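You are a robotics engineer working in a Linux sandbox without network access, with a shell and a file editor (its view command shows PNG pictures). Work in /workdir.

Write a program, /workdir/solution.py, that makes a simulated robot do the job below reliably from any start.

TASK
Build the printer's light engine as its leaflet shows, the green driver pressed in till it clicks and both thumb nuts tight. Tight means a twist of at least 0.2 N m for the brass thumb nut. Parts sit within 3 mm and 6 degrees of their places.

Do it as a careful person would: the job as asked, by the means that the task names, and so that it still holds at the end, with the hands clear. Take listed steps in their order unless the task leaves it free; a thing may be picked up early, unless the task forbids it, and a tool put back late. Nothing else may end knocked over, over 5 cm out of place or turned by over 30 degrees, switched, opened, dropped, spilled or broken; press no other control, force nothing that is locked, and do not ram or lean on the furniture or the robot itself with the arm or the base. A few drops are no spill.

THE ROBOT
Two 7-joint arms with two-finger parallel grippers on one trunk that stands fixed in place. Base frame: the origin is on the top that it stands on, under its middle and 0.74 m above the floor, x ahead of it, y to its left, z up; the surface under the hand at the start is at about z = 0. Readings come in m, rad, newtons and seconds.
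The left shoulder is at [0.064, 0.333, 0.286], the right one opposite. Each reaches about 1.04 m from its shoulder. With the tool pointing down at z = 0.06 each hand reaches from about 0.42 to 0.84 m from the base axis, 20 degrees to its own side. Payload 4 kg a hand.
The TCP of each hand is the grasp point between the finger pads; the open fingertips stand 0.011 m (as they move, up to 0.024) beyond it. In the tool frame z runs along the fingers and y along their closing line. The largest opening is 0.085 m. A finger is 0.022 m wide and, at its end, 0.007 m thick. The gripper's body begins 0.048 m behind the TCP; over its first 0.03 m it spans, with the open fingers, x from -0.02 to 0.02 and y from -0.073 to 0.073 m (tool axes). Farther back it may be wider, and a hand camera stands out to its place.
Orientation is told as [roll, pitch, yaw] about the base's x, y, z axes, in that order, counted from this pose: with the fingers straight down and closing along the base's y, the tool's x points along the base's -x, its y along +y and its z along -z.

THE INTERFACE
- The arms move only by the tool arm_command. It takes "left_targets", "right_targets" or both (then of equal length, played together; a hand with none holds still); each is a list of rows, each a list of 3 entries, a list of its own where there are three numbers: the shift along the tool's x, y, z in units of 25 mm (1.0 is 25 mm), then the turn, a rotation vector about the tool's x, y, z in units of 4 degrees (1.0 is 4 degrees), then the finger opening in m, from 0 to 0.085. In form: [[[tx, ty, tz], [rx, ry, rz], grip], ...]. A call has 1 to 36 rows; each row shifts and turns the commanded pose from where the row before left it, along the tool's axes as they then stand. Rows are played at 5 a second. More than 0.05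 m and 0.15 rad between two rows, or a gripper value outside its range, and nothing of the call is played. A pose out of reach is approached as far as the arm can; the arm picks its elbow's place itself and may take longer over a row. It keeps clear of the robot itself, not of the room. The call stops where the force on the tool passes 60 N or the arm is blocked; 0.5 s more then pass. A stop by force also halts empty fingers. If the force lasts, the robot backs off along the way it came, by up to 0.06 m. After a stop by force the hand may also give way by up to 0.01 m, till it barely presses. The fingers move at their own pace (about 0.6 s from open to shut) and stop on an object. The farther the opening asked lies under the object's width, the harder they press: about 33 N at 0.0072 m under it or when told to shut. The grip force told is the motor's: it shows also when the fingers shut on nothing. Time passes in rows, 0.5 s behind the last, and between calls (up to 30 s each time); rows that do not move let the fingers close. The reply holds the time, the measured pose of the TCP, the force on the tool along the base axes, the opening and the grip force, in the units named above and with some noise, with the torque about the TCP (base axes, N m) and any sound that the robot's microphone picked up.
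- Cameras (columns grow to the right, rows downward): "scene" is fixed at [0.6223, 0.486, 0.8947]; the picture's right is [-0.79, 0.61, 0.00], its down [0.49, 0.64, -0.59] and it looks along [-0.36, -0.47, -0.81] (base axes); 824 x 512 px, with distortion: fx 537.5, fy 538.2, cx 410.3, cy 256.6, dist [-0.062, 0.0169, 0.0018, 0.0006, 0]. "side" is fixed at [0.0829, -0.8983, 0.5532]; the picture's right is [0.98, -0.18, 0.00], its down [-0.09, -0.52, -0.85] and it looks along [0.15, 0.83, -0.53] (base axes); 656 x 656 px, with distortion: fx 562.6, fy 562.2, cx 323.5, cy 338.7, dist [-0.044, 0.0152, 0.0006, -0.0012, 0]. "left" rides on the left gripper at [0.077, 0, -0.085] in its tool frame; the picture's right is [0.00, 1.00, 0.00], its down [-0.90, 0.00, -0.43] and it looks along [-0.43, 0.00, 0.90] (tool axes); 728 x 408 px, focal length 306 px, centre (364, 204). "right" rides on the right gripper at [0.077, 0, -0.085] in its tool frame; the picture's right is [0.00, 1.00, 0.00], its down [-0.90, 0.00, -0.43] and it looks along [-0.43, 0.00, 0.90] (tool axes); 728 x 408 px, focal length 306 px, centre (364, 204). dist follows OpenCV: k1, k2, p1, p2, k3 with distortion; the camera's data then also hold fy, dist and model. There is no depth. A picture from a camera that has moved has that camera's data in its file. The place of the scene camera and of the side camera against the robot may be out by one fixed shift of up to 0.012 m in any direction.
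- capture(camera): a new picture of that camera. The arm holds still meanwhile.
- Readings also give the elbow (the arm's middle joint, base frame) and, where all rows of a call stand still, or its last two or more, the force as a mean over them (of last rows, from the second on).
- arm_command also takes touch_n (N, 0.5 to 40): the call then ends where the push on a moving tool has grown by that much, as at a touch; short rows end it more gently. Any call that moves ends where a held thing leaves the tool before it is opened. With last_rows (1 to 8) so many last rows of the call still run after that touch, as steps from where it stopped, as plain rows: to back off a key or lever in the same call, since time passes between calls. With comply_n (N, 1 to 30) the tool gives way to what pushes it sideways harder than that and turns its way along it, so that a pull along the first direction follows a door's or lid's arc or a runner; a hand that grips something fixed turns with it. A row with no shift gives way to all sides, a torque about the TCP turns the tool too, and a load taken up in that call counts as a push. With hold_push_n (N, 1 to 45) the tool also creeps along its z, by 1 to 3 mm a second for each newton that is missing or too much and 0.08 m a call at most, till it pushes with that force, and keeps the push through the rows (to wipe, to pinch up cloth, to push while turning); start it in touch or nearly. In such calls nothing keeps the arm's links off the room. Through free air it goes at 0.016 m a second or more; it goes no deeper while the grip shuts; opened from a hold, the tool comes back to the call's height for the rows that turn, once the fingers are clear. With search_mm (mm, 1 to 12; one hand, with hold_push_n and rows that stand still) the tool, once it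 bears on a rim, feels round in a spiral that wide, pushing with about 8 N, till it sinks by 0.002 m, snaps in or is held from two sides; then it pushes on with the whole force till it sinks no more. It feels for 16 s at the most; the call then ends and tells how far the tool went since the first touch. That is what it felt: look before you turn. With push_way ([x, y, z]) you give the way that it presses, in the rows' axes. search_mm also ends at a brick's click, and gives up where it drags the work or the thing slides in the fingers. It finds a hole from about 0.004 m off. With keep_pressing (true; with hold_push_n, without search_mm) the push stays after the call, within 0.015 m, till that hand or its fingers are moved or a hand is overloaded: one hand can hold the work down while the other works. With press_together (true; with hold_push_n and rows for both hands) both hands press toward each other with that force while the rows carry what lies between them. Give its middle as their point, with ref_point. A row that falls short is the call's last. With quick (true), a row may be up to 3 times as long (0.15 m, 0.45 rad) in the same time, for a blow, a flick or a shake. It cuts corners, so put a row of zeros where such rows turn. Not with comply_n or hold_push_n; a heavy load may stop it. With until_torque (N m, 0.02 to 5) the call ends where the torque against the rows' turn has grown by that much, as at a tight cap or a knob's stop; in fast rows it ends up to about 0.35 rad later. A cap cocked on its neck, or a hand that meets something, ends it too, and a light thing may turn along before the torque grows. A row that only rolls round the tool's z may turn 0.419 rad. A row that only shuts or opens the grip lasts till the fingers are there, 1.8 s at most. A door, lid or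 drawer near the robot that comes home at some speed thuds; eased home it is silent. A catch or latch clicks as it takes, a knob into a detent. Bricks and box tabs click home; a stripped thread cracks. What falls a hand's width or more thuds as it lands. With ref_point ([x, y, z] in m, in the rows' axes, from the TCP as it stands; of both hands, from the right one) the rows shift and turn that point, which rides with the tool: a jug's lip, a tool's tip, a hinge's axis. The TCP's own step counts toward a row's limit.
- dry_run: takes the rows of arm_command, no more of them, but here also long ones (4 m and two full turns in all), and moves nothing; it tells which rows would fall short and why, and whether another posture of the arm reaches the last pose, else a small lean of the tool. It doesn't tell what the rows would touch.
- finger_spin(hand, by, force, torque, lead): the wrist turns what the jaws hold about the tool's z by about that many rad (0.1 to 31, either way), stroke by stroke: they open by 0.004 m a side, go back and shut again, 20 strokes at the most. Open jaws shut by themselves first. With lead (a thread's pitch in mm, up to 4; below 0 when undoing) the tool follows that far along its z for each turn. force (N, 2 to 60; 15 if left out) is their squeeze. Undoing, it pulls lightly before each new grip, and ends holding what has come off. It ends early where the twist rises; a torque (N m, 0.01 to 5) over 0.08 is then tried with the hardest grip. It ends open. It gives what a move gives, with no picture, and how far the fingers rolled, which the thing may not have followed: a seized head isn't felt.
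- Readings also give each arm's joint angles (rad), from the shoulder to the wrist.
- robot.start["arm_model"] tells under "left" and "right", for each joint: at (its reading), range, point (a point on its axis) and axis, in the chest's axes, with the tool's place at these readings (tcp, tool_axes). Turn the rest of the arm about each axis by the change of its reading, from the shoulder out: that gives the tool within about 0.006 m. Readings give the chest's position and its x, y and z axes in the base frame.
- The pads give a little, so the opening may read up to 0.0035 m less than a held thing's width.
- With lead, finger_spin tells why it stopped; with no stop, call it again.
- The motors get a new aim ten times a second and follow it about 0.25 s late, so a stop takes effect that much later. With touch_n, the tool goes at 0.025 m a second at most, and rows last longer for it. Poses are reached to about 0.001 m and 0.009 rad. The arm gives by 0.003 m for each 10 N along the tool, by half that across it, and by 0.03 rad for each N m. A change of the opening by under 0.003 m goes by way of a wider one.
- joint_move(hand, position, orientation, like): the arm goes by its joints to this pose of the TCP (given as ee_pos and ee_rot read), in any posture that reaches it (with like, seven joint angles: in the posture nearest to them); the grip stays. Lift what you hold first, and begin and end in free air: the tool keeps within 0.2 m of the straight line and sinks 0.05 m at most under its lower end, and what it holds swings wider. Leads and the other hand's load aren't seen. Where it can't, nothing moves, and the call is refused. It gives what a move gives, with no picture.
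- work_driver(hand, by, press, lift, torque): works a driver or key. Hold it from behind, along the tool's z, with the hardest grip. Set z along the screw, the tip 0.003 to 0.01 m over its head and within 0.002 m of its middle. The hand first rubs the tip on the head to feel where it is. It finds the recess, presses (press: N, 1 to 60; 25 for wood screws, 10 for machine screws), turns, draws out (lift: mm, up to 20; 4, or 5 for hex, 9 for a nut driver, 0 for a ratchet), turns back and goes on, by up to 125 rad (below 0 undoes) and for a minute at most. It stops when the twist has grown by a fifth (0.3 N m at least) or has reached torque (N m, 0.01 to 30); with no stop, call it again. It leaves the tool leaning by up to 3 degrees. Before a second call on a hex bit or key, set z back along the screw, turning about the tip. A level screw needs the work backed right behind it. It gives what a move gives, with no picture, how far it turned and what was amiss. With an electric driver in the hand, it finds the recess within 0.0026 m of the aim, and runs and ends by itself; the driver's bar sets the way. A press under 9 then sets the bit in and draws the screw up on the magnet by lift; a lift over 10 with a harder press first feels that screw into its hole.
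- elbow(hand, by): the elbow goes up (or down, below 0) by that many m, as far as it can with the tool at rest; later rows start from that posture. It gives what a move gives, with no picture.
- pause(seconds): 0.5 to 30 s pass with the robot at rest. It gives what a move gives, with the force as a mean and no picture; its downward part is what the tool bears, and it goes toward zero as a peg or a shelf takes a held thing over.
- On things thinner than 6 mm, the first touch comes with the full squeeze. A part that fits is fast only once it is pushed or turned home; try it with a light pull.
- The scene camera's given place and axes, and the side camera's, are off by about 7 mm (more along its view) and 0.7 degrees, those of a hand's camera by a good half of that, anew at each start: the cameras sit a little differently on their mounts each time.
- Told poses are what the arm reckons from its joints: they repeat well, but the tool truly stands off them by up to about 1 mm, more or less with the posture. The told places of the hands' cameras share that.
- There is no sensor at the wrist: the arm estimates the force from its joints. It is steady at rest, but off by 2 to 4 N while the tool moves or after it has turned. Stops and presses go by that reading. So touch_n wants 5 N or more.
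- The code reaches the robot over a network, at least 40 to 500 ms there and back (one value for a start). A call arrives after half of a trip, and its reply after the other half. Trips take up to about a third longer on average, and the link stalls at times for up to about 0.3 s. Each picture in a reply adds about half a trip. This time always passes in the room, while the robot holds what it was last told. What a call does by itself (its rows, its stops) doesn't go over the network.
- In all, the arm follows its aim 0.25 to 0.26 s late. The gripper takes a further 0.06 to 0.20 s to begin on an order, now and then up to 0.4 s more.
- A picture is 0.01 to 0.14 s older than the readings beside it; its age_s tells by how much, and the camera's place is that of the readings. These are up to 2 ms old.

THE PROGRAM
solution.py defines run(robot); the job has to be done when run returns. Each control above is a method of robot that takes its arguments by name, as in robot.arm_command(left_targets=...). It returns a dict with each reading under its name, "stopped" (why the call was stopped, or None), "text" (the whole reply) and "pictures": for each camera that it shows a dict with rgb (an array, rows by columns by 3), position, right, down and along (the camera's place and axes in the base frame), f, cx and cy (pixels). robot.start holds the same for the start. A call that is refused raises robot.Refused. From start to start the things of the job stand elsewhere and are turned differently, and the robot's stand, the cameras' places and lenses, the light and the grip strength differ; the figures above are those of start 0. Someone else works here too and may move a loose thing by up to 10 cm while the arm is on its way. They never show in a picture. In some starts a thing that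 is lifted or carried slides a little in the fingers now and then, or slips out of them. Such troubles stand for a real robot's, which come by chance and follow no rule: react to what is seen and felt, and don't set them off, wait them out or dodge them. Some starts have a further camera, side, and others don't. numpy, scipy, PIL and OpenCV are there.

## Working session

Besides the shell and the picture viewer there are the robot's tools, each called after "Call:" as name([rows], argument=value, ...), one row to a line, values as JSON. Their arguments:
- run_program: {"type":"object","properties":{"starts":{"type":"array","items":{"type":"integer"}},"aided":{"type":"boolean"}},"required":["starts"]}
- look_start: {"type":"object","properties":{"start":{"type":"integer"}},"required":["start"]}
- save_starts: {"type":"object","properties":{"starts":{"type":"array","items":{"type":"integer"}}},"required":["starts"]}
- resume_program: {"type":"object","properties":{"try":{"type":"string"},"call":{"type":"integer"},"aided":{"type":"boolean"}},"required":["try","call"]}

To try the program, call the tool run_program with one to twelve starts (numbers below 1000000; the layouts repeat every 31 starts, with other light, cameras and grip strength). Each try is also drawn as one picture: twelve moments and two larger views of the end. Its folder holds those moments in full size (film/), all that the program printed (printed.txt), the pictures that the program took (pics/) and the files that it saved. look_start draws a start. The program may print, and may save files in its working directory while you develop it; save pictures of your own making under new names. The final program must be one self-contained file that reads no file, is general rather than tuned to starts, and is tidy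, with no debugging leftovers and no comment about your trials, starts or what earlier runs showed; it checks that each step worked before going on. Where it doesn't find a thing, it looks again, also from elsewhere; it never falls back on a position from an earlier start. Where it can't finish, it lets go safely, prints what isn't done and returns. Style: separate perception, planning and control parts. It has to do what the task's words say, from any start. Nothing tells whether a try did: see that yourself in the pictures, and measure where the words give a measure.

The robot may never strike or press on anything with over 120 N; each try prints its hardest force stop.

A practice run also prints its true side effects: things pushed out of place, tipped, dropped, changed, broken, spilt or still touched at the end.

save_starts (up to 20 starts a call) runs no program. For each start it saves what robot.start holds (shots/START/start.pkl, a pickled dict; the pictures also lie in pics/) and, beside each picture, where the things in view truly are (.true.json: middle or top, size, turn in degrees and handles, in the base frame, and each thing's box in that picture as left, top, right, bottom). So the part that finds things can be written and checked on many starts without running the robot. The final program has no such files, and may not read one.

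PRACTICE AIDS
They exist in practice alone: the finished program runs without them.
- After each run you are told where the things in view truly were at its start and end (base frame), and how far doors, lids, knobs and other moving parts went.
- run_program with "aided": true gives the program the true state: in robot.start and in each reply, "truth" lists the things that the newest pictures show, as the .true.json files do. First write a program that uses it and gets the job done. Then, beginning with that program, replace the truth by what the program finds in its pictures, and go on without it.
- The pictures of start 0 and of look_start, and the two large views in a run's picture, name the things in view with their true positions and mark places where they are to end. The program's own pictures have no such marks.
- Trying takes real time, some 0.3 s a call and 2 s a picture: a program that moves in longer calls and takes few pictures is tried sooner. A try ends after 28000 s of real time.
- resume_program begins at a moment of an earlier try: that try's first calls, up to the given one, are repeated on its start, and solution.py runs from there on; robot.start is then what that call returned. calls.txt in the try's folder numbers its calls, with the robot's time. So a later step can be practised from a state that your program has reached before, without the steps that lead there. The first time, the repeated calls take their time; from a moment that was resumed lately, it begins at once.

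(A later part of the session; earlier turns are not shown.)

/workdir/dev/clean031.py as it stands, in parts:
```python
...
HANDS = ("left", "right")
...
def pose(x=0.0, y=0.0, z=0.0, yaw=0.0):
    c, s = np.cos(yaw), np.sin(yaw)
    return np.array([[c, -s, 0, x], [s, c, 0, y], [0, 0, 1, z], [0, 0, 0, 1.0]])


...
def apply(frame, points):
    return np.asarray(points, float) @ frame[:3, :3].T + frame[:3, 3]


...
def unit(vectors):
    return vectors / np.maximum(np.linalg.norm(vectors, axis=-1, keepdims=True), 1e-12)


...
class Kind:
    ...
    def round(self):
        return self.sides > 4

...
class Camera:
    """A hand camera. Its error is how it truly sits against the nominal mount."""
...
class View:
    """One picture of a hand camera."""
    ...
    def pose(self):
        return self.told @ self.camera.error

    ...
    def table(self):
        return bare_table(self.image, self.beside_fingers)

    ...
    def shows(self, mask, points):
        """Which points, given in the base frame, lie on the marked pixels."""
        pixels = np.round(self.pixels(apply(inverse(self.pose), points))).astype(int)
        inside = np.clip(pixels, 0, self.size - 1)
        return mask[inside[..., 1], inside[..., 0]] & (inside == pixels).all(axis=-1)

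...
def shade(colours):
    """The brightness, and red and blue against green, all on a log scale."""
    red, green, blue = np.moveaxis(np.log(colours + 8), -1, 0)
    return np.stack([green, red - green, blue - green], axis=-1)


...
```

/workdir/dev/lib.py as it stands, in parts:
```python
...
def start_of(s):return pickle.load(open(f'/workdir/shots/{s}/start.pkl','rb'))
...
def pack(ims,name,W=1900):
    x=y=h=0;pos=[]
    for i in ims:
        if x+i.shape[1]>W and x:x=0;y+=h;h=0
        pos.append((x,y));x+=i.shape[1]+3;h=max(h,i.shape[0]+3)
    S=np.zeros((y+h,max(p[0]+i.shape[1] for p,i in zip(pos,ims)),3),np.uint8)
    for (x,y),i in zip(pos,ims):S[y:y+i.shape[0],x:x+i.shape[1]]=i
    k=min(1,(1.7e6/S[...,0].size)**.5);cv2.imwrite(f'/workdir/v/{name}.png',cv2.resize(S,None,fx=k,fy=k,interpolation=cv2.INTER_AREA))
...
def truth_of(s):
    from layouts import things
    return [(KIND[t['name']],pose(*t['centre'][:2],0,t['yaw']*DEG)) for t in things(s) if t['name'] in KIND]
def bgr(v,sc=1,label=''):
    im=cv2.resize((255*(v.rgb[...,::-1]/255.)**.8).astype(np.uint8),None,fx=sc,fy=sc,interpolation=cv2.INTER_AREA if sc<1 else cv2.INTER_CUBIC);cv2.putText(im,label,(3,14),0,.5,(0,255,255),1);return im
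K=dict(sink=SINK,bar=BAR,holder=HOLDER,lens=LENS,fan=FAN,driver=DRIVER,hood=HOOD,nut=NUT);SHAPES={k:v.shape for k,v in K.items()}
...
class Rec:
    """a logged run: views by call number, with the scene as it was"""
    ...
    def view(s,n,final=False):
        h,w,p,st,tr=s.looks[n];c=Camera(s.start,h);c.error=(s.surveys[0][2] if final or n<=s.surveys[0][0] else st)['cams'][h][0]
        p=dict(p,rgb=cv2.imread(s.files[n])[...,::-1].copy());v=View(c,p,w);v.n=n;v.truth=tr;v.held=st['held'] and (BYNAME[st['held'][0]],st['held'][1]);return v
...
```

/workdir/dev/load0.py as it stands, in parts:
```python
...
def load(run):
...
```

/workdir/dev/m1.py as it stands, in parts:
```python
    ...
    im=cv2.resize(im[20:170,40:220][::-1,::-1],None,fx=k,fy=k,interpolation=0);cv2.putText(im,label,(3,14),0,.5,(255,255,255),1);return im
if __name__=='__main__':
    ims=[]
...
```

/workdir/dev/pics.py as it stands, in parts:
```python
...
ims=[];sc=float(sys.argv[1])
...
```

```bash
cd /workdir && cat src/40_arm.py src/42_crew.py src/44_carry.py
```

```text
# =============================================================================
# CONTROL
# =============================================================================

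class Trouble(Exception):
    """A step did not work."""


class Blocked(Trouble):
    """The hand or its load met something on its way down."""


class Stuck(Exception):
    """The job can't be finished."""


class Arm:
    """One arm with its gripper and camera."""

    def __init__(self, robot, hand):
        self.robot, self.hand = robot, hand
        self.chain, self.camera = Chain(robot.start, hand), Camera(robot.start, hand)
        self.opening = 0.085
        self.snaps = 0
        self.tool = self.joints = self.width = self.loaded = None
        self._note(robot.start)

    def _note(self, reply):
        self.tool = told_tool(reply, self.hand)
        self.joints = np.array(reply[self.hand + "_joint angles"])
        self.width = reply[self.hand + "_grip_width"]
        self.loaded = self.width > MM and reply[self.hand + "_grasp_force"] > 5
        self.snaps += "snap" in reply["text"]
        return reply

    def _call(self, control, **arguments):
        try:
            return self._note(control(**arguments))
        except self.robot.Refused as refusal:
            raise Trouble(f"the robot refused a move ({refusal})") from refusal

    def view(self, reply):
        return View(self.camera, reply["pictures"][self.hand], self.width)

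    def look(self):
        view = self.view(self.robot.capture(camera=self.hand))
        self.tool = view.tool
        return view

    def follow(self, route):
        """Goes through the postures, and comes to rest."""
        for posture in route:
            for joints in joint_steps(self.joints, posture, 1.1):
                self._swing(joints)
        self._call(self.robot.pause, seconds=0.5)

    def _swing(self, joints):
        """Goes to the posture by the joints or, where that is refused, the same way by rows."""
        aim = self.chain.tool(joints)
        angles = Rotation.from_matrix((aim @ TOOL_DOWN)[:3, :3]).as_euler("xyz")
        try:
            stopped = self._note(self.robot.joint_move(hand=self.hand, position=aim[:3, 3].tolist(),
                                                       orientation=angles.tolist(), like=joints.tolist()))["stopped"]
        except self.robot.Refused:
            for between in joint_steps(self.joints, joints, 0.2):
                self.move(self.chain.tool(between))
        else:
            if stopped:
                raise Trouble(f"the arm stopped on its way ({stopped})")

    def _rows(self, start, goal, step):
        """The rows of a straight way."""
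        change = inverse(start) @ goal
        shift, turn = change[:3, 3].round(7), turn_of(change).round(7)
        turn_step = 0.14 if shift.any() or turn[:2].any() else 0.4
        count = min(int(max(np.linalg.norm(shift) / step, np.linalg.norm(turn) / turn_step)) + 1, 24)
        return [[(apply(twist(turn=-turn * i / count), shift) / count / 0.025).tolist(),
                 (turn / count / (4 * DEG)).tolist(), self.opening] for i in range(count)]

    def _play(self, way, step, **options):
        """Plays the rows that lead through these poses."""
        rows = [row for start, goal in zip([self.tool] + way, way) for row in self._rows(start, goal, step)]
        return self._call(self.robot.arm_command, **{self.hand + "_targets": rows}, **options)

    def move(self, goal, step=0.02, by_way_of=()):
        """Goes straight through free air."""
        for way in ([*by_way_of, goal, goal], [goal, goal]):
            stopped = self._play(way, step)["stopped"]
            if stopped:
                raise Trouble(f"the hand stopped on its way ({stopped})")
            if distance(self.tool, goal) < 8 * MM:
                return
        raise Trouble("the hand doesn't reach where it has to")

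    def roll_back(self, goal):
        self.move(goal, by_way_of=[self.tool @ pose(yaw=heading(inverse(self.tool) @ goal))])

    def feel(self, goal, step=2 * MM, by_way_of=()):
        """Goes slowly toward the goal, and stops at a touch."""
        self._play([*by_way_of, goal], step, touch_n=10)

    def press(self, force, rows, **options):
        """Presses straight down."""
        down = (-self.tool[2, :3]).tolist()
        self._play([self.tool] * rows, MM, hold_push_n=force, push_way=down, **options)

    def set_fingers(self, opening):
        self.opening = float(np.clip(opening, 0, 0.085))
        self._play([self.tool], MM)

    def holds(self, width):
        """Whether the fingers are shut on something this wide."""
        return self.opening < width and self.width > MM and abs(self.width - width) < 4 * MM

    def spin(self, angle, torque):
        """Screws the nut between the fingers on. Tells how far they rolled and whether it's tight."""
        reply = self._call(self.robot.finger_spin, hand=self.hand, by=angle, force=15, torque=torque, lead=1)
        self.opening = self.width
        tight = "torque asked for" in (reply["stopped"] or "")
        if reply["stopped"] and not tight:
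            raise Trouble(f"the nut didn't turn ({reply['stopped']})")
        return reply["fingers rolled"], tight


class Crew:
    """The two arms. One works at a time, while the other is parked."""

    def __init__(self, robot, scene):
        self.scene = scene
        self.arms = {hand: Arm(robot, hand) for hand in HANDS}
        self.arm = self.arms["left"]
        self.parked = set()
        self.sink_missed = 0

    def _other(self, hand):
        return self.arms[HANDS[hand == HANDS[0]]]

    def room(self, hand, *left_out, once_parked=False):
        other = self._other(hand)
        joints = parking(other.joints) if once_parked and other not in self.parked else other.joints
        return Room(self.arms[hand].chain, self.scene.terrain, self.scene.solids(*left_out),
                    arm_balls(other.chain, joints))

    def use(self, hand):
        """Makes this hand the working one."""
        other = self._other(hand)
        if other not in self.parked:
            self.arm = other
            self.travel(parking(other.joints))
        self.arm, self.parked = self.arms[hand], {other}
        return self.arm

    def travel(self, joints, load=None):
        arm = self.arm
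        route = None if joints is None else self.room(arm.hand).route(arm.joints, joints, round(arm.width, 3), load)
        if route is None:
            raise Trouble("no way is clear for the arm")
        arm.follow(route)

    def go_above(self, tool, load=None):
        self.travel(self.arm.chain.posture(self.room(self.arm.hand).above(tool)), load)

    def rise(self, tool):
        """Goes up to the pose above this one, first of all straight up."""
        above = self.room(self.arm.hand).above(tool)
        if distance(above, raised(tool, LIFT)) > MM:
            self.arm.move(raised(tool, NEAR))
        self.arm.move(above)

    def back_off(self):
        """Goes gently up from wherever the working hand is, as far as it easily reaches."""
        tool = self.arm.tool
        for height in np.arange(0.2 - tool[2, 3], 0, -0.02):
            if height < 0.06 or self.arm.chain.posture(raised(tool, height)) is not None:
                return self.arm.feel(raised(tool, height), 0.01)

    def sight_sink(self, view, load=()):
        """The heat sink's pose as this view shows it. The scene takes it over."""
        found = find_again(view, self.scene, self.scene.sink, load)
        self.sink_missed = self.sink_missed + 1 if found is None else 0
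        if self.sink_missed > 1:
            self.scene.lose(self.scene.sink)
        if found is None:
            raise Trouble("the heat sink isn't where it was")
        self.scene.move_sink(flattened(found))
        return found

    def _views_at(self, postures, least_gap):
        """Takes a picture in each of these postures, as far as the working hand can get there."""
        for joints in postures:
            room, opening = self.room(self.arm.hand), round(self.arm.width, 3)
            roomy = min(room.gaps(joints, opening, hand_balls(opening)[0])) > least_gap
            route = roomy and room.route(self.arm.joints, joints, opening)
            if route:
                with contextlib.suppress(Trouble):
                    self.arm.follow(route)
                yield self.arm.look()

    def _views_from(self, table):
        for hand in sorted(HANDS, key=lambda hand: hand != self.arm.hand):
            yield from self._views_at(lookouts(self.use(hand).chain, table), 0.02)

    def survey(self, start):
        """Finds the things of the job, and calibrates the cameras on the way."""
        survey = Survey(self.scene)
        open_views = [arm.view(start) for arm in self.arms.values()]
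        for view in open_views:
            find_pads(view)
            survey.add(view)
        for table in (LOOKOUTS, FURTHER_LOOKOUTS):
            for view in self._views_from(table):
                survey.add(view)
            survey.calibrate(open_views)
            if survey.is_sure():
                break
        survey.conclude()

    def search(self):
        """Looks for what the scene lacks, first from where the hand is, then from elsewhere."""
        survey = Survey(self.scene, after_mishap=True)
        self.arm.set_fingers(0.085)
        if not survey.add_till_sure(itertools.chain([self.arm.look()], self._views_from(LOOKOUTS))):
            if any(self._inspect(kind) for kind in STEPS if self.scene.lacking(kind)):
                return
            survey.add_till_sure(self._views_from(FURTHER_LOOKOUTS))
        survey.conclude()

    def _inspect(self, kind):
        """Looks closely where a part may have fallen on other things. Tells whether it was found."""
        for spot in self.scene.landing_spots(kind):
            postures = {hand: close_lookouts(self.room(hand, once_parked=True), spot) for hand in HANDS}
            arm = self.use(max(HANDS, key=lambda hand: len(postures[hand]) + 0.5 * (hand == self.arm.hand)))
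            views = list(self._views_at(postures[arm.hand], 0))
            thing = find_leaning(views, self.scene, kind, spot) if len(views) > 1 else None
            if thing:
                self.scene.things.append(thing)
                self.scene.settle()
                return True
        return False


class Carry:
    """Carries out one transfer. While the thing is in the hand, it isn't part of the scene."""

    def __init__(self, crew, transfer):
        self.crew, self.scene, self.transfer = crew, crew.scene, transfer
        self.thing, self.kind, self.grip = transfer.thing, transfer.thing.kind, transfer.grip
        self.arm = crew.use(transfer.hand)
        self.held = None    # the thing's pose in the tool frame
        self.snaps_before = self.arm.snaps

    def approach(self):
        """Goes over the thing and looks. Tells whether the plan still holds."""
        planned = self.thing.place
        self.crew.go_above(planned @ self.transfer.taking.turn @ self.grip.frame)
        view = self.arm.look()
        if Trace(view, self.kind.shape, planned, [], 1).share > 0.1:
            self._sight_thing(view)
        return distance(self.thing.place, planned) < 8 * MM and angle_between(self.thing.place, planned) < 6 * DEG

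    def _sight_thing(self, view):
        if self.thing.fell:
            sighting = way_up(view, self.scene, self.thing)
            if sighting.kind is not self.kind and sighting.sureness > 0.45:
                self.thing.kind, self.thing.place = sighting.kind, sighting.place
                raise Trouble(f"the {self.kind.name} lies another way up")
        found = find_again(view, self.scene, self.thing)
        if found is None:
            self.scene.lose(self.thing)
            raise Trouble(f"the {self.kind.name} isn't where it was")
        self.thing.move_to(found)

    def take(self):
        arm, taking = self.arm, self.transfer.taking
        arm.opening = taking.opening
        arm.move(raised(self.thing.place @ taking.turn @ self.grip.frame, NEAR))
        self._sight_thing(self.arm.look())
        tool = self.thing.place @ taking.turn @ self.grip.frame
        if distance(arm.tool, raised(tool, NEAR)) > 5 * MM:
            raise Trouble(f"the {self.kind.name} has moved")
        self._grasp(tool, inverse(self.grip.frame))

    def _grasp(self, tool, held):
        """Comes down to this pose, shuts the fingers and lifts the thing."""
        self.arm.feel(tool, 5 * MM)
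        if distance(self.arm.tool, tool) > 3 * MM:
            raise Blocked(f"the fingers met something on their way down to the {self.kind.name}")
        self.arm.set_fingers(self.grip.width - 8 * MM)
        if not self.arm.holds(self.grip.width):
            self.scene.lose(self.thing)
            raise Trouble(f"the fingers didn't get the {self.kind.name}")
        self.held = held
        self.scene.things.remove(self.thing)
        self.scene.last_poses[self.kind] = self.thing.place
        self.crew.rise(tool)
        self._look()

    def take_back(self, tool, held):
        """Takes the thing out of its seat again, as it was held before."""
        self.arm.move(raised(tool, NEAR))
        self._grasp(raised(tool, MM), held)

    def _look(self, may_swing=True):
        """Finds the thing in the hand anew, and returns the view."""
        if not self.arm.holds(self.grip.width):
            raise Trouble(f"the {self.kind.name} slipped out of the fingers")
        view = self.arm.look()
        self.held = find_held(view, self.kind, self.held, may_swing)
        return view

    def _has_swung(self, goal):
        """Whether the thing has turned in the fingers by more than the hand can make up for at this goal."""
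        swing = angle_between(self.held, inverse(self.grip.frame))
        strain = self.crew.room(self.arm.hand).strain(goal @ inverse(self.held), self.grip.width, from_above=False)
        return swing > (20 if np.isfinite(strain) else 8) * DEG

    def _check_hold(self, goal):
        if self._has_swung(goal):
            raise Trouble(f"the {self.kind.name} has turned in the fingers")

    def _bring_over(self, goal, purpose):
        """Carries the thing to above the goal, and tells which way round it is to go there."""
        stance = putting_stance(self.crew.room(self.arm.hand), self.kind, self.grip, goal, purpose)
        if stance.turn is None:
            raise Trouble(f"the hand can't bring the {self.kind.name} {purpose}")
        if purpose == TO_SEAT:
            self._check_hold(goal @ stance.turn)
        self.crew.go_above(goal @ stance.turn @ self.grip.frame, moved_balls(self.held, outline_balls(self.kind)))
        return stance.turn

    def _sight_sink(self):
        """Finds the thing in the hand and the heat sink in one picture."""
        view = self._look()
        return self.crew.sight_sink(view, [(self.kind.shape, view.tool @ self.held)])

    def _height_over(self, goal):
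        return (inverse(goal) @ self.arm.tool @ self.held)[2, 3]

    def _line_up(self, seat):
        """Brings the thing to just over its seat, by sight, and returns its goal."""
        goal = self.scene.sink.place @ seat
        for spare in (4 * MM, 0, 0, 0):
            self._check_hold(goal)
            self.arm.move(raised(goal, self.kind.hover + spare) @ inverse(self.held))
            goal = self._sight_sink() @ seat
            miss = inverse(goal) @ self.arm.tool @ self.held
            if np.hypot(*miss[:2, 3]) > 0.015:
                raise Trouble("the heat sink has moved")
            if np.hypot(*miss[:2, 3]) < 0.4 * MM and abs(heading(miss)) * self.kind.shape.radius < 0.4 * MM:
                break
        return goal

    def insert(self, seat):
        """Brings the thing into its seat, and keeps hold of it."""
        for _ in range(3):
            planned = self.scene.sink.place
            turned = seat @ self._bring_over(planned @ seat, TO_SEAT)
            if distance(self._sight_sink() @ seat, planned @ seat) < 8 * MM:
                break
        deep_enough = self.kind.proud + 2.5 * MM
        for attempt in range(3):
            goal = self._line_up(turned)
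            tool = goal @ inverse(self.held)
            self.arm.feel(raised(tool, self.kind.proud - 4 * MM), by_way_of=[raised(tool, self.kind.hover - MM)])
            if attempt and self._height_over(goal) > deep_enough:
                self.arm.press(10, 4, search_mm=3)
            self._look(may_swing=False)
            if self._height_over(goal) < deep_enough:
                return
        raise Blocked(f"the {self.kind.name} doesn't go into its seat")

    def click_in(self):
        for force in (20, 28):
            self.arm.press(force, 11)
            if self.arm.snaps > self.snaps_before:
                return
        raise Trouble(f"the {self.kind.name} didn't click")

    def hand_over(self, seat=None):
        """Makes the thing part of the scene again: in this seat, or else on the table."""
        self.thing.place = flattened(self.arm.tool @ self.held) if seat is None else self.scene.sink.place @ seat
        self.thing.seat, self.thing.fell, self.thing.leans = seat, bool(self.kind.righted), False
        self.held = None
        self.scene.things.append(self.thing)

    def leave(self):
        """Opens the fingers and goes up. Returns a view taken on the way."""
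        tool = self.arm.tool
        self.arm.set_fingers(self.grip.width + LEAVE_SLACK)
        self.arm.move(raised(tool, NEAR), 0.01)
        view = self.arm.look()
        self.crew.rise(tool)
        return view

    def _lower(self, goal):
        self.arm.move(raised(goal, NEAR) @ inverse(self.held))
        self._look()
        self.arm.move(raised(goal, 0.008) @ inverse(self.held))
        self.arm.feel(raised(goal, -2 * MM) @ inverse(self.held))

    def _tip_back(self, goal):
        """Sets the low end of a thing that has swung on the table, and lowers the rest about that."""
        tool, points = goal @ self.grip.frame, self.kind.shape.points
        swung, tips = tool @ self.held, apply(tool, (0, 0, fingertip(self.grip.width)))
        low = points[apply(swung, points)[:, 2].argmin()]
        lever = apply(inverse(swung), tips) - low
        way = [twist(apply(goal @ twist(low, share * turn_of(inverse(goal) @ swung)), lever) - tips) @ tool
               for share in np.linspace(1, 0, 4)]
        self.arm.move(raised(way[0], 0.01))
        self.arm.feel(way[-1], 8 * MM, by_way_of=way[:-1])
        self.held = inverse(self.arm.tool) @ goal

    def set_down(self, spot, purpose):
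        goal = spot @ self._bring_over(spot, purpose)
        self._look()
        if self._has_swung(goal):
            self._tip_back(goal)
        else:
            self._lower(goal)
        if purpose == UPRIGHT:
            self.thing.kind, self.held = self.kind.righted, self.held @ self.kind.lying
        self.hand_over()
        self.leave()
```

```bash
cd /workdir && cat src/46_build.py src/28_track.py; cat dev/x15.py dev/mkx.py dev/mk.sh
```

```text
class Nuts:
    """Screws the thumb nuts down their studs."""

    THREAD = 40                     # how far a nut turns till it is tight, in rad
    RUN_ON = 33                     # and how far it goes on before the other one does
    TWISTS = (0.33, 0.27, 0.23, 0.205)    # in N m; a nut gets the highest that the fingers give without slipping

    def __init__(self, crew):
        self.crew, self.scene = crew, crew.scene
        self.turned = collections.Counter()

    def _height(self, nut):
        return NUT.proud * max(1 - self.turned[nut] / self.THREAD, 0)

    def _turn(self, nut, home, angle, torque):
        """Turns the nut stroke by stroke, and tells whether it has come tight.

        Home is the pose at which a stroke begins once the nut is down.
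        """
        arm = self.crew.arm
        stroke = max(free_stroke(self.crew.room(arm.hand, nut), home)[0], 0.4)
        for _ in range(int(angle / stroke) + 1):
            if angle_between(arm.tool, home) > 0.1:
                arm.roll_back(raised(home, self._height(nut)))
            rolled, tight = arm.spin(stroke, torque)
            self.turned[nut] += rolled
            nut.seat = pose(*nut.seat[:2, 3], NUT.seats[0][2, 3] + self._height(nut))
            nut.place = self.scene.sink.place @ nut.seat
            if tight:
                return True
        return False

    def run_on(self, nut):
        """Starts the nut that the hand has just set on its stud."""
        self._turn(nut, raised(self.crew.arm.tool, -NUT.proud), self.RUN_ON, self.TWISTS[-1])

    def _get_round(self, nut, hand, grip):
        """Brings the open fingers down round the nut, and returns the tool's pose."""
        arm, planned = self.crew.use(hand), nut.place
        self.crew.go_above(planned @ grip)
        self.crew.sight_sink(arm.look())
        if distance(nut.place, planned) > 8 * MM:
            raise Trouble("the heat sink has moved")
        arm.opening = grips(NUT)[0].width + PICK_SLACK
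        arm.move(raised(nut.place @ grip, 0.02))
        place, agreed = find_near(arm.look(), NUT, nut.place, self.scene.solids(nut), 3 * MM)
        if agreed < 0.2:
            raise Trouble("the thumb nut isn't to be seen on its stud")
        tool = twist(place[:3, 3] - nut.place[:3, 3]) @ nut.place @ grip
        arm.feel(tool, 5 * MM)
        if distance(arm.tool, tool) > 3 * MM:
            raise Blocked("the fingers didn't get round the thumb nut")
        return tool

    def tighten(self, nut, hand, stance):
        if stance.turn is None:
            raise Trouble("no hand can get at the thumb nut")
        home = raised(self._get_round(nut, hand, stance.turn @ grips(NUT)[0].frame), -self._height(nut))
        tight = any(self._turn(nut, home, max(self.THREAD + 4 - self.turned[nut], 2), torque)
                    for torque in self.TWISTS)
        self.crew.rise(self.crew.arm.tool)
        if not tight:
            raise Trouble("the thumb nut hasn't come tight")


class Builder:
    """Goes through the leaflet's steps."""

    def __init__(self, robot):
        self.start = robot.start
        self.scene = Scene(robot.start)
        self.crew = Crew(robot, self.scene)
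        self.nuts = Nuts(self.crew)
        self.failed = []
        self.doubtful = []       # parts that went into their seats, but don't look right there
        self.to_tighten = [NUT.seats[index] for index in (1, 0, 1)]
        self.sought_at = None    # how many things were known after the last search

    def to_place(self):
        return [(kind, seat) for kind in STEPS for seat in kind.seats if self.scene.in_seat(kind, seat) is None]

    def build(self):
        patience = collections.defaultdict(lambda: 24)
        while self.to_tighten:
            step = len(self.to_place()), len(self.to_tighten)
            patience[step] -= 1
            if patience[step] < 0:
                raise Stuck("a step failed again and again")
            try:
                self.go_on()
            except Trouble as trouble:
                print(f"Trouble: {trouble}.")
                patience[step] -= 4 * isinstance(trouble, Blocked)
                self.let_go()

    def go_on(self):
        if not self.scene.things:
            self.crew.survey(self.start)
        kind, seat = next(iter(self.to_place()), (None, None))
        self.find_missing(kind)
        if kind:
            self.place(kind, seat)
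        else:
            self.tighten()

    def let_go(self):
        """Opens the working hand and takes it up out of the way. What it holds is first lowered till it rests."""
        arm = self.crew.arm
        with contextlib.suppress(Trouble):
            if arm.loaded:
                arm.feel(raised(arm.tool, 0.02 - arm.tool[2, 3]), 0.01)
            arm.set_fingers(max(arm.opening, arm.width + LEAVE_SLACK))
            self.crew.back_off()

    def planner(self):
        return Planner(self.scene, functools.partial(self.crew.room, once_parked=True),
                       self.crew.arm.hand, self.failed)

    def find_missing(self, kind):
        """Looks for things that have gone missing, and looks again if the next step needs them."""
        def needed():
            return SINK if self.scene.lacking(SINK) else None if self.scene.loose(kind) else kind

        lost = any(map(self.scene.lacking, STEPS)) and len(self.scene.things) != self.sought_at
        for attempt in range(2):
            if needed() or (lost and not attempt):
                self.crew.search()
                self.sought_at = len(self.scene.things)
        if needed():
            raise Stuck(f"a {needed().name} is nowhere to be seen")

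    def place(self, kind, seat):
        """Brings a part into the seat, or one step nearer to that."""
        transfer = self.planner().toward(self.scene.loose(kind), self.scene.sink.place @ seat)
        if transfer.hand is None:
            self.doubt(kind)
            return
        carry = Carry(self.crew, transfer)
        try:
            if not carry.approach():
                return
            carry.take()
            if transfer.purpose == TO_SEAT:
                self.mount(carry, seat)
            else:
                carry.set_down(transfer.goal, transfer.purpose)
        except Trouble:
            self.break_off(carry)
            raise

    def doubt(self, kind):
        """No hand can bring a part of this kind. Those that have fallen may have been seen wrongly."""
        fallen = [thing for thing in self.scene.loose(kind)
                  if (thing.fell or thing.leans) and not self.scene.times_disproved(thing)]
        if not fallen:
            raise Stuck(f"no hand can bring a {kind.name} to its place")
        for thing in fallen:
            self.scene.lose(thing)

    def break_off(self, carry):
        """Ends a transfer that has failed. A thing that is still in the hand is set down."""
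        self.failed.append(carry.transfer)
        if carry.held is None:
            return
        if carry.arm.holds(carry.grip.width):
            self.crew.back_off()
            carry.set_down(self.planner().resting_spot(carry.transfer), ASIDE)
        else:
            self.scene.slips[carry.kind.part] = carry.arm.tool

    def mount(self, carry, seat, second_try=False):
        """Puts the part that is held into the seat. If it doesn't look right there, it's set in anew."""
        carry.insert(seat)
        if carry.kind is DRIVER:
            carry.click_in()
        hold = carry.arm.tool, carry.held
        carry.hand_over(seat)
        if carry.kind is NUT:
            self.nuts.run_on(carry.thing)
        view = carry.leave()
        if is_seated(view, self.scene, carry.thing, self.crew.sight_sink(view) @ carry.thing.seat):
            return
        if second_try or carry.kind.proud:
            self.doubtful.append(carry.kind.name)
        else:
            print(f"The {carry.kind.name} doesn't look seated, and is set in anew.")
            carry.take_back(*hold)
            self.mount(carry, seat, second_try=True)

    def tighten(self):
        nut = self.scene.in_seat(NUT, self.to_tighten[0])
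        self.nuts.tighten(nut, *self.planner().tightening(nut))
        del self.to_tighten[0]

    def report(self):
        missing = collections.Counter(kind.name for kind, _ in self.to_place())
        undone = [f"{count} x {name} not in place" for name, count in missing.items()]
        undone += [f"a {name} went in, but doesn't look seated" for name in self.doubtful]
        undone += ["the thumb nuts aren't tight"] if self.to_tighten else []
        print(f"Not done: {'; '.join(undone)}." if undone else "The light engine is built.")


def run(robot):
    builder = Builder(robot)
    try:
        builder.build()
    except Stuck as reason:
        print(f"Giving up: {reason}.")
        builder.let_go()
    builder.report()


def find_near(view, kind, place, hiders, within):
    """The best pose for an upright thing that may be a little off, and how well it suits the picture."""
    steps = np.linspace(-within, within, 13)
    shifts = best_shifts(view, kind.shape, place, lattice(steps, steps, [0]), 2, hiders)
    return best_fit(fit([view], kind.shape, twist(shift) @ place, on_table(kind, within / 2), hiders)
                    for shift in [(0, 0, 0), *shifts])


def find_again(view, scene, thing, load=()):
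    """Where a thing stands on the table now, or None. Someone may have moved it."""
    kind, others = thing.kind, scene.solids(thing)
    hiders = others + list(load)
    place, agreed = find_near(view, kind, thing.place, hiders, 6 * MM)
    sureness = agreed * (1 if kind is SINK else max(colour_match(view, kind, place, hiders), 0.7))
    if sureness < 0.7:
        loose = scene.solids(thing, *scene.seated)
        for other in sightings_in(view, kind, place[:2, 3] - 0.12, place[:2, 3] + 0.12, hiders):
            if (other.sureness > sureness + 0.1 and not overlaps(kind, other.place, loose)
                    and scene.terrain.surrounds(kind.shape, other.place)):
                place, sureness = other.place, other.sureness
    return place if sureness > 0.3 else None


def way_up(view, scene, thing):
    """The sighting that best explains a close view of a thing that has fallen."""
    return max((Sighting(view, kind, thing.place, scene.solids(thing)) for kind in ways_up(thing.kind.part)),
               key=lambda sighting: sighting.explained * (1.1 if sighting.kind is thing.kind else 1))


def leaning_guesses(view, scene, kind, spot):
    """Rough poses near a spot at which something like this kind may lie on or against known things."""
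    for level in (0.01, 0.035, 0.06):
        places = likely_places(view, kind, spot - 0.15, spot + 0.15, 10, scene.solids(), level)
        beside = [place for place in places
                  if 2 * MM < scene.gap(apply(place, [(0, 0, kind.middle)])) < kind.shape.radius]
        for place in beside[:4]:
            yield best_turns(view, kind, place, scene.solids())[0] if kind.righted else place


def unrolled(kind, place):
    """The pose of a round part that lies on its side, rolled so that its y axis is level."""
    roll = np.arctan2(-place[2, 1], place[2, 2]) if kind.part.round and not kind.round else 0
    return place @ twist((0, 0, kind.middle), (roll, 0, 0)) @ pose(z=-kind.middle)


def find_leaning(views, scene, part, spot):
    """The part as it lies on or against other things near this spot, or None."""
    solids, best = scene.solids(), (None, 0.33)
    for first, kind in itertools.product(views[:2], [kind for kind in ways_up(part) if kind.trust == 1]):
        ordered = sorted(views, key=lambda view: view is not first)
        spread = [5 * MM] * 3 + [0.15, 0.15, 0 if kind.round else 0.15]
        for guess in leaning_guesses(first, scene, kind, spot):
            place, agreed = best_fit(fit(views, kind.shape, start, spread, solids, (6, 4, 3, 2, 1.5))
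                                     for start in best_leans(ordered, kind, guess, solids))
            thing = Thing(kind, unrolled(kind, place), leans=True)
            colour = np.mean([colour_match(view, kind, place, solids) for view in views])
            share = np.mean([Trace(view, kind.shape, place, solids, 1).share for view in views])
            doubt = 1 + 0.2 * tilt(place) ** 2 + 0.3 * scene.times_disproved(thing)
            if scene.could_bear(thing):
                best = best_fit([best, (thing, agreed * colour * min(share / 0.8, 1) / doubt)])
    return best[0]


def find_held(view, kind, held, may_swing):
    """The pose, in the tool frame, of the part between the fingers. It may have slid or swung."""
    def fit_from(guess, skew):
        def sights_at(change):
            return [(view, kind.shape, view.tool @ twist(change[:3], change[3:]) @ guess, [])]

        sights = sights_at(align(sights_at, (MM, 0.5 * MM, MM, skew, 3 * skew, skew), (4, 3, 2, 1.5)))
        return inverse(view.tool) @ sights[0][2], agreement(sights)

    def swung_by(angle, reach):
        swung = view.tool @ twist(turn=(0, angle * DEG, 0)) @ held
        slides = lattice(np.arange(-reach, reach + 1), [0], np.arange(-6, 15)) * MM @ view.tool[:3, :3].T
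        return inverse(view.tool) @ twist(best_shifts(view, kind.shape, swung, slides, 1)[0]) @ swung

    best, agreed = fit_from(held, 0.003)
    for enough, swings, reach, skew in ((0.7, range(-16, 17, 4), 12, 0.003), (0.45, range(-80, 81, 5), 45, 0.03)):
        if may_swing and agreed < enough:
            other, suits = best_fit(fit_from(swung_by(swing, reach), skew) for swing in swings)
            if suits > agreed + 0.16:
                best, agreed = other, suits
    return best


def is_seated(view, scene, thing, goal):
    """Whether the picture shows the thing at its goal."""
    spread = [2 * MM] * 3 + [0.03, 0.03, 0 if thing.kind.round else 0.03]
    place, agreed = fit([view], thing.kind.shape, goal, spread, scene.solids(thing))
    seen, wanted = (apply(frame, (0, 0, thing.kind.top)) - view.pose[:3, 3] for frame in (place, goal))
    aside = np.linalg.norm(np.cross(seen, unit(wanted)))
    return agreed > 0.35 and aside < 3 * MM and angle_between(place, goal) < 6 * DEG

def _only(robot, kinds, tighten=False):
    b = Builder(robot); b.crew.survey(b.start)
    for kind in kinds:
        for seat in kind.seats:
            for _ in range(8):
                if b.scene.in_seat(kind, seat): break
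                try: b.find_missing(kind); b.place(kind, seat)
                except Trouble as e: print(e); b.let_go()
    for _ in range(6 * tighten):
        try:
            if b.to_tighten: b.tighten()
        except Trouble as e: print(e); b.let_go()
def _survey(robot): _only(robot, [])
def _bars(robot): _only(robot, [BAR])
def _nuts(robot): _only(robot, [HOOD, NUT], True)
"""mkx.py name:start,start ... -> dispatch lines"""
import sys,pickle,numpy as np
for a in sys.argv[1:]:
    f,ss=a.split(':')
    for s in ss.split(','):
        if s=='all':print("_EXP['all'] = %s"%f);continue
        d=pickle.load(open(f'/workdir/shots/{s}/start.pkl','rb'));print('_EXP[%s] = %s'%(tuple(float(x) for x in np.round(d['left_ee_pos'],3)),f))
#!/bin/bash
cd /workdir; cat src/*.py "$@" > solution.py; python3 -m pyflakes solution.py 2>/dev/null; python3 -c "import ast;ast.parse(open('solution.py').read())"; wc -l solution.py
```

```bash
cd /workdir/dev && cat pics.py && cat > t1.py <<'E'
from lib import *
R=Rec('033_start30');n0=R.surveys[0][0];ims=[]
cams={h:Camera(R.start,h) for h in HANDS}
V=[View(cams[h],R.start['pictures'][h],.085) for h in HANDS]
for v in V:v.n=0
V+=[R.view(n) for n in R.looks if n<=n0]
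for v in V:
    im=bgr(v,1);im[v.table]=im[v.table]*.6+np.array([0,90,0])
    im=cv2.resize(im,None,fx=.5,fy=.5,interpolation=cv2.INTER_AREA);cv2.putText(im,f'{v.camera.hand} {v.n}',(3,14),0,.5,(0,255,255),1);ims.append(im)
    print(v.camera.hand,v.n,v.pose[:3,3],v.table_shade,v.table.mean().round(2))
pack(ims,'a',1480)
E
python3 t1.py
```

```text
from lib import *
ims=[];sc=float(sys.argv[1])
for a in sys.argv[2:]:
    r,ns=a.split(':');R=Rec(r.replace('s','_start'))
    for n in ns.split(','):
        o=n.endswith('o');n=int(n.strip('o'));n=min(k for k in R.looks if k>=n);v=R.view(n)
        if o:
            S=R.scene(n,False);so=S.solids()+([(v.held[0].shape,v.tool@find_held(v,*v.held,True))] if v.held else [])
            im=draw([(v,a,b,[x for x in so if x[1] is not b]) for a,b in so if distance(b,v.tool)<.35 or a is so[0][0]],max(sc,1),label=f'{r}:{n}');ims.append(im if sc>=1 else cv2.resize(im,None,fx=sc,fy=sc,interpolation=cv2.INTER_AREA))
        else:ims.append(bgr(v,sc,f'{r}:{n}'))
pack(ims,'a',1480)
left 0 [0.344 0.185 0.425] [5.069 0.001 0.052] 0.29
right 0 [ 0.348 -0.174  0.424] [ 5.119 -0.039  0.029] 0.15
left 5 [ 0.378 -0.054  0.445] [4.932 0.    0.051] 0.41
right 10 [0.374 0.048 0.444] [ 5.234 -0.058  0.048] 0.04
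right 13 [ 0.473 -0.178  0.469] [ 5.301 -0.062  0.063] 0.03
right 15 [ 0.46  -0.407  0.481] [ 4.79 -0.1  -0.02] 0.0
right 17 [ 0.445 -0.41   0.471] [ 5.566 -0.042  0.002] 0.02
right 19 [ 0.501 -0.404  0.479] [ 5.542 -0.061  0.027] 0.02
right 22 [ 0.671 -0.081  0.469] [ 5.41  -0.064  0.053] 0.01
right 25 [0.463 0.153 0.467] [ 5.339 -0.066  0.053] 0.02
right 28 [ 0.426 -0.263  0.444] [ 4.933 -0.081  0.043] 0.0
left 34 [0.676 0.078 0.473] [ 4.878 -0.001  0.044] 0.36
left 37 [ 0.466 -0.159  0.47 ] [ 4.904 -0.002  0.045] 0.26
```

View /workdir/v/a.png

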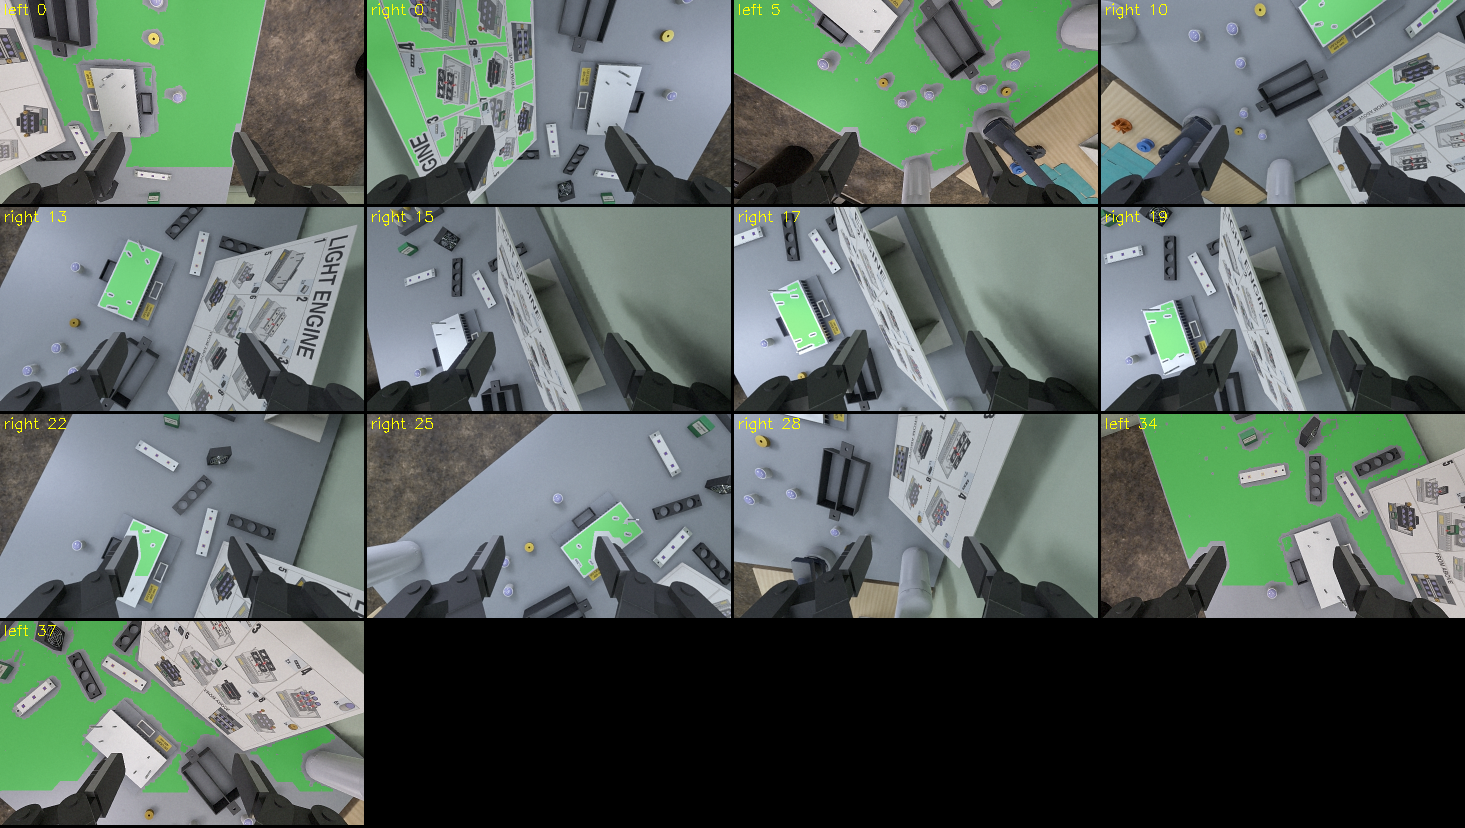

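```bash
cd /workdir/dev && ls ../runs | sed 's/_start.*//' | uniq -c | tr '\n' ' '; cat > t2.py <<'E'
from lib import *
def patches(v):
    logs = np.log(cv2.GaussianBlur(v.image, (0, 0), 1.2) + 20)
    slope = np.hypot(cv2.Sobel(logs, -1, 1, 0), cv2.Sobel(logs, -1, 0, 1)).max(axis=2) / 8
    plain = cv2.morphologyEx(np.uint8(v.beside_fingers & (slope < 0.012)), cv2.MORPH_OPEN, np.ones((5, 5)))
    _, labels, measures, _ = cv2.connectedComponentsWithStats(plain, connectivity=4)
    return labels,measures[:, cv2.CC_STAT_AREA]
def tint(c):
    r,g,b=np.log(c);return np.array([g,r-g,b-g])
def finger(v):
    m=cv2.erode(np.uint8(~v.beside_fingers),np.ones((41,41)))>0
    px=v.image[m];px=px[px[:,1]<np.percentile(px[:,1],80)]
    return tint(px.mean(0))
if __name__=='__main__':
  starts={s:start_of(s) for s in range(31)}
  for d in sorted(glob.glob('../runs/*/rec.pkl')):
    s=int(d.split('_start')[1].split('/')[0].split('_')[0])
    if s not in starts:
        st=pickle.load(open(d,'rb'))[1]
        if st.get('time_s',0)==0 and 'rgb' in st['pictures']['left']:starts[s]=st
  out=[]
  for s,st in starts.items():
    T=truth_of(s%31)
    for h in HANDS:
        v=View(Camera(st,h),st['pictures'][h],.085);L,A=patches(v)
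        pts=np.vstack([apply(P,K[k].shape.points[::7]*(1,1,0)+.035*unit(K[k].shape.points[::7]*(1,1,0))) for k,P in T])
        best=max([l for l in np.argsort(-A)[:8] if l],key=lambda l:v.shows(L==l,pts).sum())
        n=v.shows(L==best,pts).sum();t=tint(np.median(v.image[L==best],0));f=finger(v)
        ok=v.table[L==best].mean()
        out.append(np.r_[s,h=='right',n,ok,t,f])
  out=np.array(out);np.save('t2.npy',out);g=out[out[:,2]>20]
  print(len(out),len(g));print('table',g[:,4:7].mean(0),g[:,4:7].std(0),g[:,4:7].min(0),g[:,4:7].max(0));d=g[:,4:7]-g[:,7:];print('rel',d.mean(0),d.std(0),d.min(0),d.max(0))
  print(g[g[:,3]<.5])
E
python3 t2.py
```

```text
      1 003       1 004       1 005       3 006       1 007       1 008       1 009       1 010       1 011       1 012       1 013       1 014       6 015      12 016       4 017      10 018      12 019      12 020      12 021      12 024       3 025       4 026       4 027       4 028       6 029      12 030      11 031       7 033 150 150
table [ 4.675 -0.009  0.011] [0.136 0.028 0.026] [ 4.398 -0.087 -0.082] [5.147 0.122 0.102]
rel [ 0.583 -0.014  0.1  ] [0.193 0.014 0.023] [ 0.17  -0.056  0.031] [1.182 0.016 0.157]
[[ 28.      0.    102.      0.      4.726   0.122  -0.082   4.2     0.127  -0.201]
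 [ 30.      1.    185.      0.      4.736  -0.087   0.102   3.728  -0.101   0.033]]
```

```bash
cd /workdir/dev && grep -n "table_shade\|\.table\b" ../src/*.py | cut -c1-170; cat > t3.py <<'E'
from t2 import *
from multiprocessing import Pool
def one(d):
    R=Rec(d);s=int(d.split('_start')[1].split('_')[0])
    if not R.surveys or R.start.get('time_s',0):return []
    n0=R.surveys[0][0];out=[];T=truth_of(s%31)
    ring=np.vstack([apply(P,K[k].shape.points[::7]*(1,1,0)+.035*unit(K[k].shape.points[::7]*(1,1,0))) for k,P in T])
    V=[View(Camera(R.start,h),R.start['pictures'][h],.085) for h in HANDS]
    for v in V:v.n=0
    ns=[n for n in R.looks if n<=n0]+[n for n in R.looks if n>n0][::5]
    for v in V+[R.view(n) for n in ns if n in R.files]:
        L,A=patches(v);P=[]
        for l in np.argsort(-A)[:7]:
            if l and A[l]>300:P.append(np.r_[A[l],v.shows(L==l,ring).sum(),np.median(shade(v.image[L==l][::5]),axis=0)])
        out.append((d,v.camera.hand,v.n,v.n<=n0,v.pose[2,3],np.array(P)))
    return out
if __name__=='__main__':
    ds={}
    for d in sorted(glob.glob('../runs/*/rec.pkl')):
        d=d.split('/')[2];ds.setdefault(d.split('_start')[1],d) if d[:3]<'019' else ds.__setitem__(d.split('_start')[1],d)
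    def safe(d):
        try:return one(d)
        except Exception as e:print(d,repr(e));return []
    out=sum(Pool(2).map(safe,list(ds.values())),[]);pickle.dump(out,open('t3.pkl','wb'));print(len(ds),len(out))
E
time python3 t3.py
```

```text
../src/20_fit.py:55:    def table_shade(self):
../src/20_fit.py:56:        shown = self.table if self.table.any() else self.beside_fingers
../src/22_table.py:45:            shown = view.shows(view.table, np.dstack([self.grid, np.full(self.CELLS, level)]))
../src/24_find.py:73:            seen = np.median(shade(colours), axis=0) - view.table_shade
../src/26_scene.py:125:        cells = cells[view.overlooks(cells) & view.shows(view.table, cells), :2]
71 2636
real	1m16.322s
user	2m1.707s
sys	0m10.484s
```

```bash
cd /workdir/dev && cat > t4.py <<'E'
import pickle,numpy as np
np.set_printoptions(precision=3,suppress=True,linewidth=200)
out=pickle.load(open('t3.pkl','rb'))
ref={(d,h):P[P[:,1].argmax()] for d,h,n,sv,z,P in out if n==0}
print('start: table not largest',[(d,h,P[:,0][:3],P[:,1][:3],P[0,2:]) for d,h,n,sv,z,P in out if n==0 and P[:,1].argmax()])
D={0:[],1:[]};O=[]
for d,h,n,sv,z,P in out:
    if not n or not len(P):continue
    k=P[:,1].argmax()
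    if P[k,1]>30:D[int(sv)].append(P[k,2:]-ref[d,h][2:])
    if sv:
        for p in P:
            if p[1]==0 and p[0]>12000:O.append((d,h,n,int(p[0]),int(P[k,0]),int(P[k,1]),p[2:]-ref[d,h][2:]))
for k in D:print(k,len(D[k]),np.percentile(D[k],[0,1,5,50,95,99,100],axis=0).T)
O=[o for o in O if np.linalg.norm(o[-1]/(.35,.025,.025))<2.5]
print(len(O))
for o in O[:40]:print(*o)
E
python3 t4.py
```

```text
start: table not largest [('020_start9', 'left', array([59577., 36071.,  4467.]), array([37., 87.,  0.]), array([ 4.504, -0.001,  0.001])), ('020_start18', 'right', array([72429., 30550.,  2550.]), array([82., 89.,  2.]), array([ 4.776, -0.056,  0.045])), ('020_start35', 'left', array([77338., 38739.,  3844.]), array([111., 153.,   0.]), array([ 4.516, -0.011,  0.022])), ('021_start38', 'right', array([65432., 12666.,  9481.]), array([60., 69., 12.]), array([ 4.729, -0.009, -0.011])), ('024_start133', 'left', array([55355., 27519.,  4079.]), array([31., 62.,  0.]), array([4.553, 0.004, 0.007])), ('030_start156', 'right', array([66236., 27142.,  7478.]), array([63., 64.,  0.]), array([ 4.775, -0.031,  0.027])), ('030_start174', 'left', array([63204., 36618.,  7209.]), array([ 87., 133.,   0.]), array([ 4.453, -0.07 ,  0.015])), ('033_start30', 'right', array([58301., 17654., 15720.]), array([154., 185.,   0.]), array([ 4.944, -0.074,  0.112]))]
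0 1716 [[-1.331 -0.223 -0.13   0.079  0.285  0.361  0.44 ]
 [-0.011 -0.008 -0.004  0.005  0.015  0.018  0.026]
 [-0.082 -0.019 -0.009  0.01   0.036  0.046  0.059]]
1 659 [[-0.323 -0.218 -0.121  0.049  0.209  0.255  0.317]
 [-0.01  -0.008 -0.005  0.002  0.008  0.01   0.017]
 [-0.028 -0.018 -0.013  0.003  0.017  0.028  0.035]]
78
020_start0 left 6 13008 67576 292 [ 0.539  0.015 -0.013]
017_start1 right 37 28989 92188 0 [-0.011 -0.002 -0.004]
017_start1 right 40 22753 10595 31 [-0.322 -0.005 -0.017]
019_start3 left 13 20292 68004 94 [-0.043 -0.003 -0.007]
019_start6 left 12 18918 70842 128 [-0.05  -0.002  0.001]
019_start6 right 24 12164 31484 286 [ 0.487  0.018 -0.009]
020_start8 left 6 13445 59488 336 [ 0.596  0.02  -0.016]
020_start9 left 10 14881 49914 84 [-0.01  -0.007 -0.014]
020_start9 right 31 37337 39549 0 [ 0.036 -0.006 -0.005]
020_start9 left 57 25670 107501 0 [-0.186 -0.004 -0.017]
019_start11 left 11 88212 18975 60 [-0.202 -0.011 -0.029]
019_start11 left 17 95085 95085 0 [-0.074  0.    -0.002]
019_start12 left 12 18088 65051 97 [-0.174 -0.    -0.001]
019_start13 left 17 79390 79390 0 [0.049 0.002 0.001]
019_start14 left 10 20768 55864 121 [-0.016 -0.006 -0.006]
019_start14 right 31 40387 40387 0 [-0.089 -0.007 -0.005]
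019_start14 right 46 25289 119882 0 [ 0.069 -0.003 -0.008]
019_start14 left 69 27186 111389 0 [ 0.001  0.    -0.009]
020_start16 left 12 20702 63671 109 [-0.114  0.    -0.001]
020_start19 left 13 16732 61715 57 [-0.123 -0.001 -0.003]
020_start34 left 12 17697 66080 96 [-0.096 -0.003 -0.004]
020_start35 left 12 87297 87297 0 [-0.117 -0.007 -0.023]
020_start35 left 18 88913 88913 0 [ 0.022  0.001 -0.005]
020_start36 left 11 90899 11128 2 [-0.109 -0.013 -0.035]
020_start36 left 17 108141 108141 0 [-0.092 -0.005 -0.016]
024_start31 left 6 12974 111133 409 [ 0.604  0.024 -0.003]
021_start32 right 30 13043 12121 44 [-0.182 -0.006 -0.012]
021_start32 right 30 12574 12121 44 [-0.345 -0.005 -0.021]
021_start32 left 58 12156 81003 230 [ 0.529  0.032 -0.023]
021_start37 left 11 17455 68988 122 [ 0.068 -0.002 -0.   ]
021_start37 right 23 12059 63429 337 [ 0.645  0.021 -0.011]
021_start38 left 12 18105 54002 116 [0.049 0.003 0.005]
021_start41 left 13 20761 62226 214 [-0.021  0.001  0.007]
021_start44 left 18 82261 82261 0 [ 0.048  0.005 -0.002]
021_start45 left 11 20253 56570 125 [ 0.026 -0.004 -0.005]
021_start45 left 51 28890 109864 0 [ 0.002  0.    -0.008]
021_start46 right 32 43065 43065 0 [ 0.058 -0.003 -0.003]
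025_start127 left 11 19265 69188 96 [ 0.003 -0.003 -0.004]
025_start127 left 45 79840 79840 0 [-0.068  0.001 -0.005]
025_start127 left 48 80818 80818 0 [-0.158 -0.005 -0.014]
```

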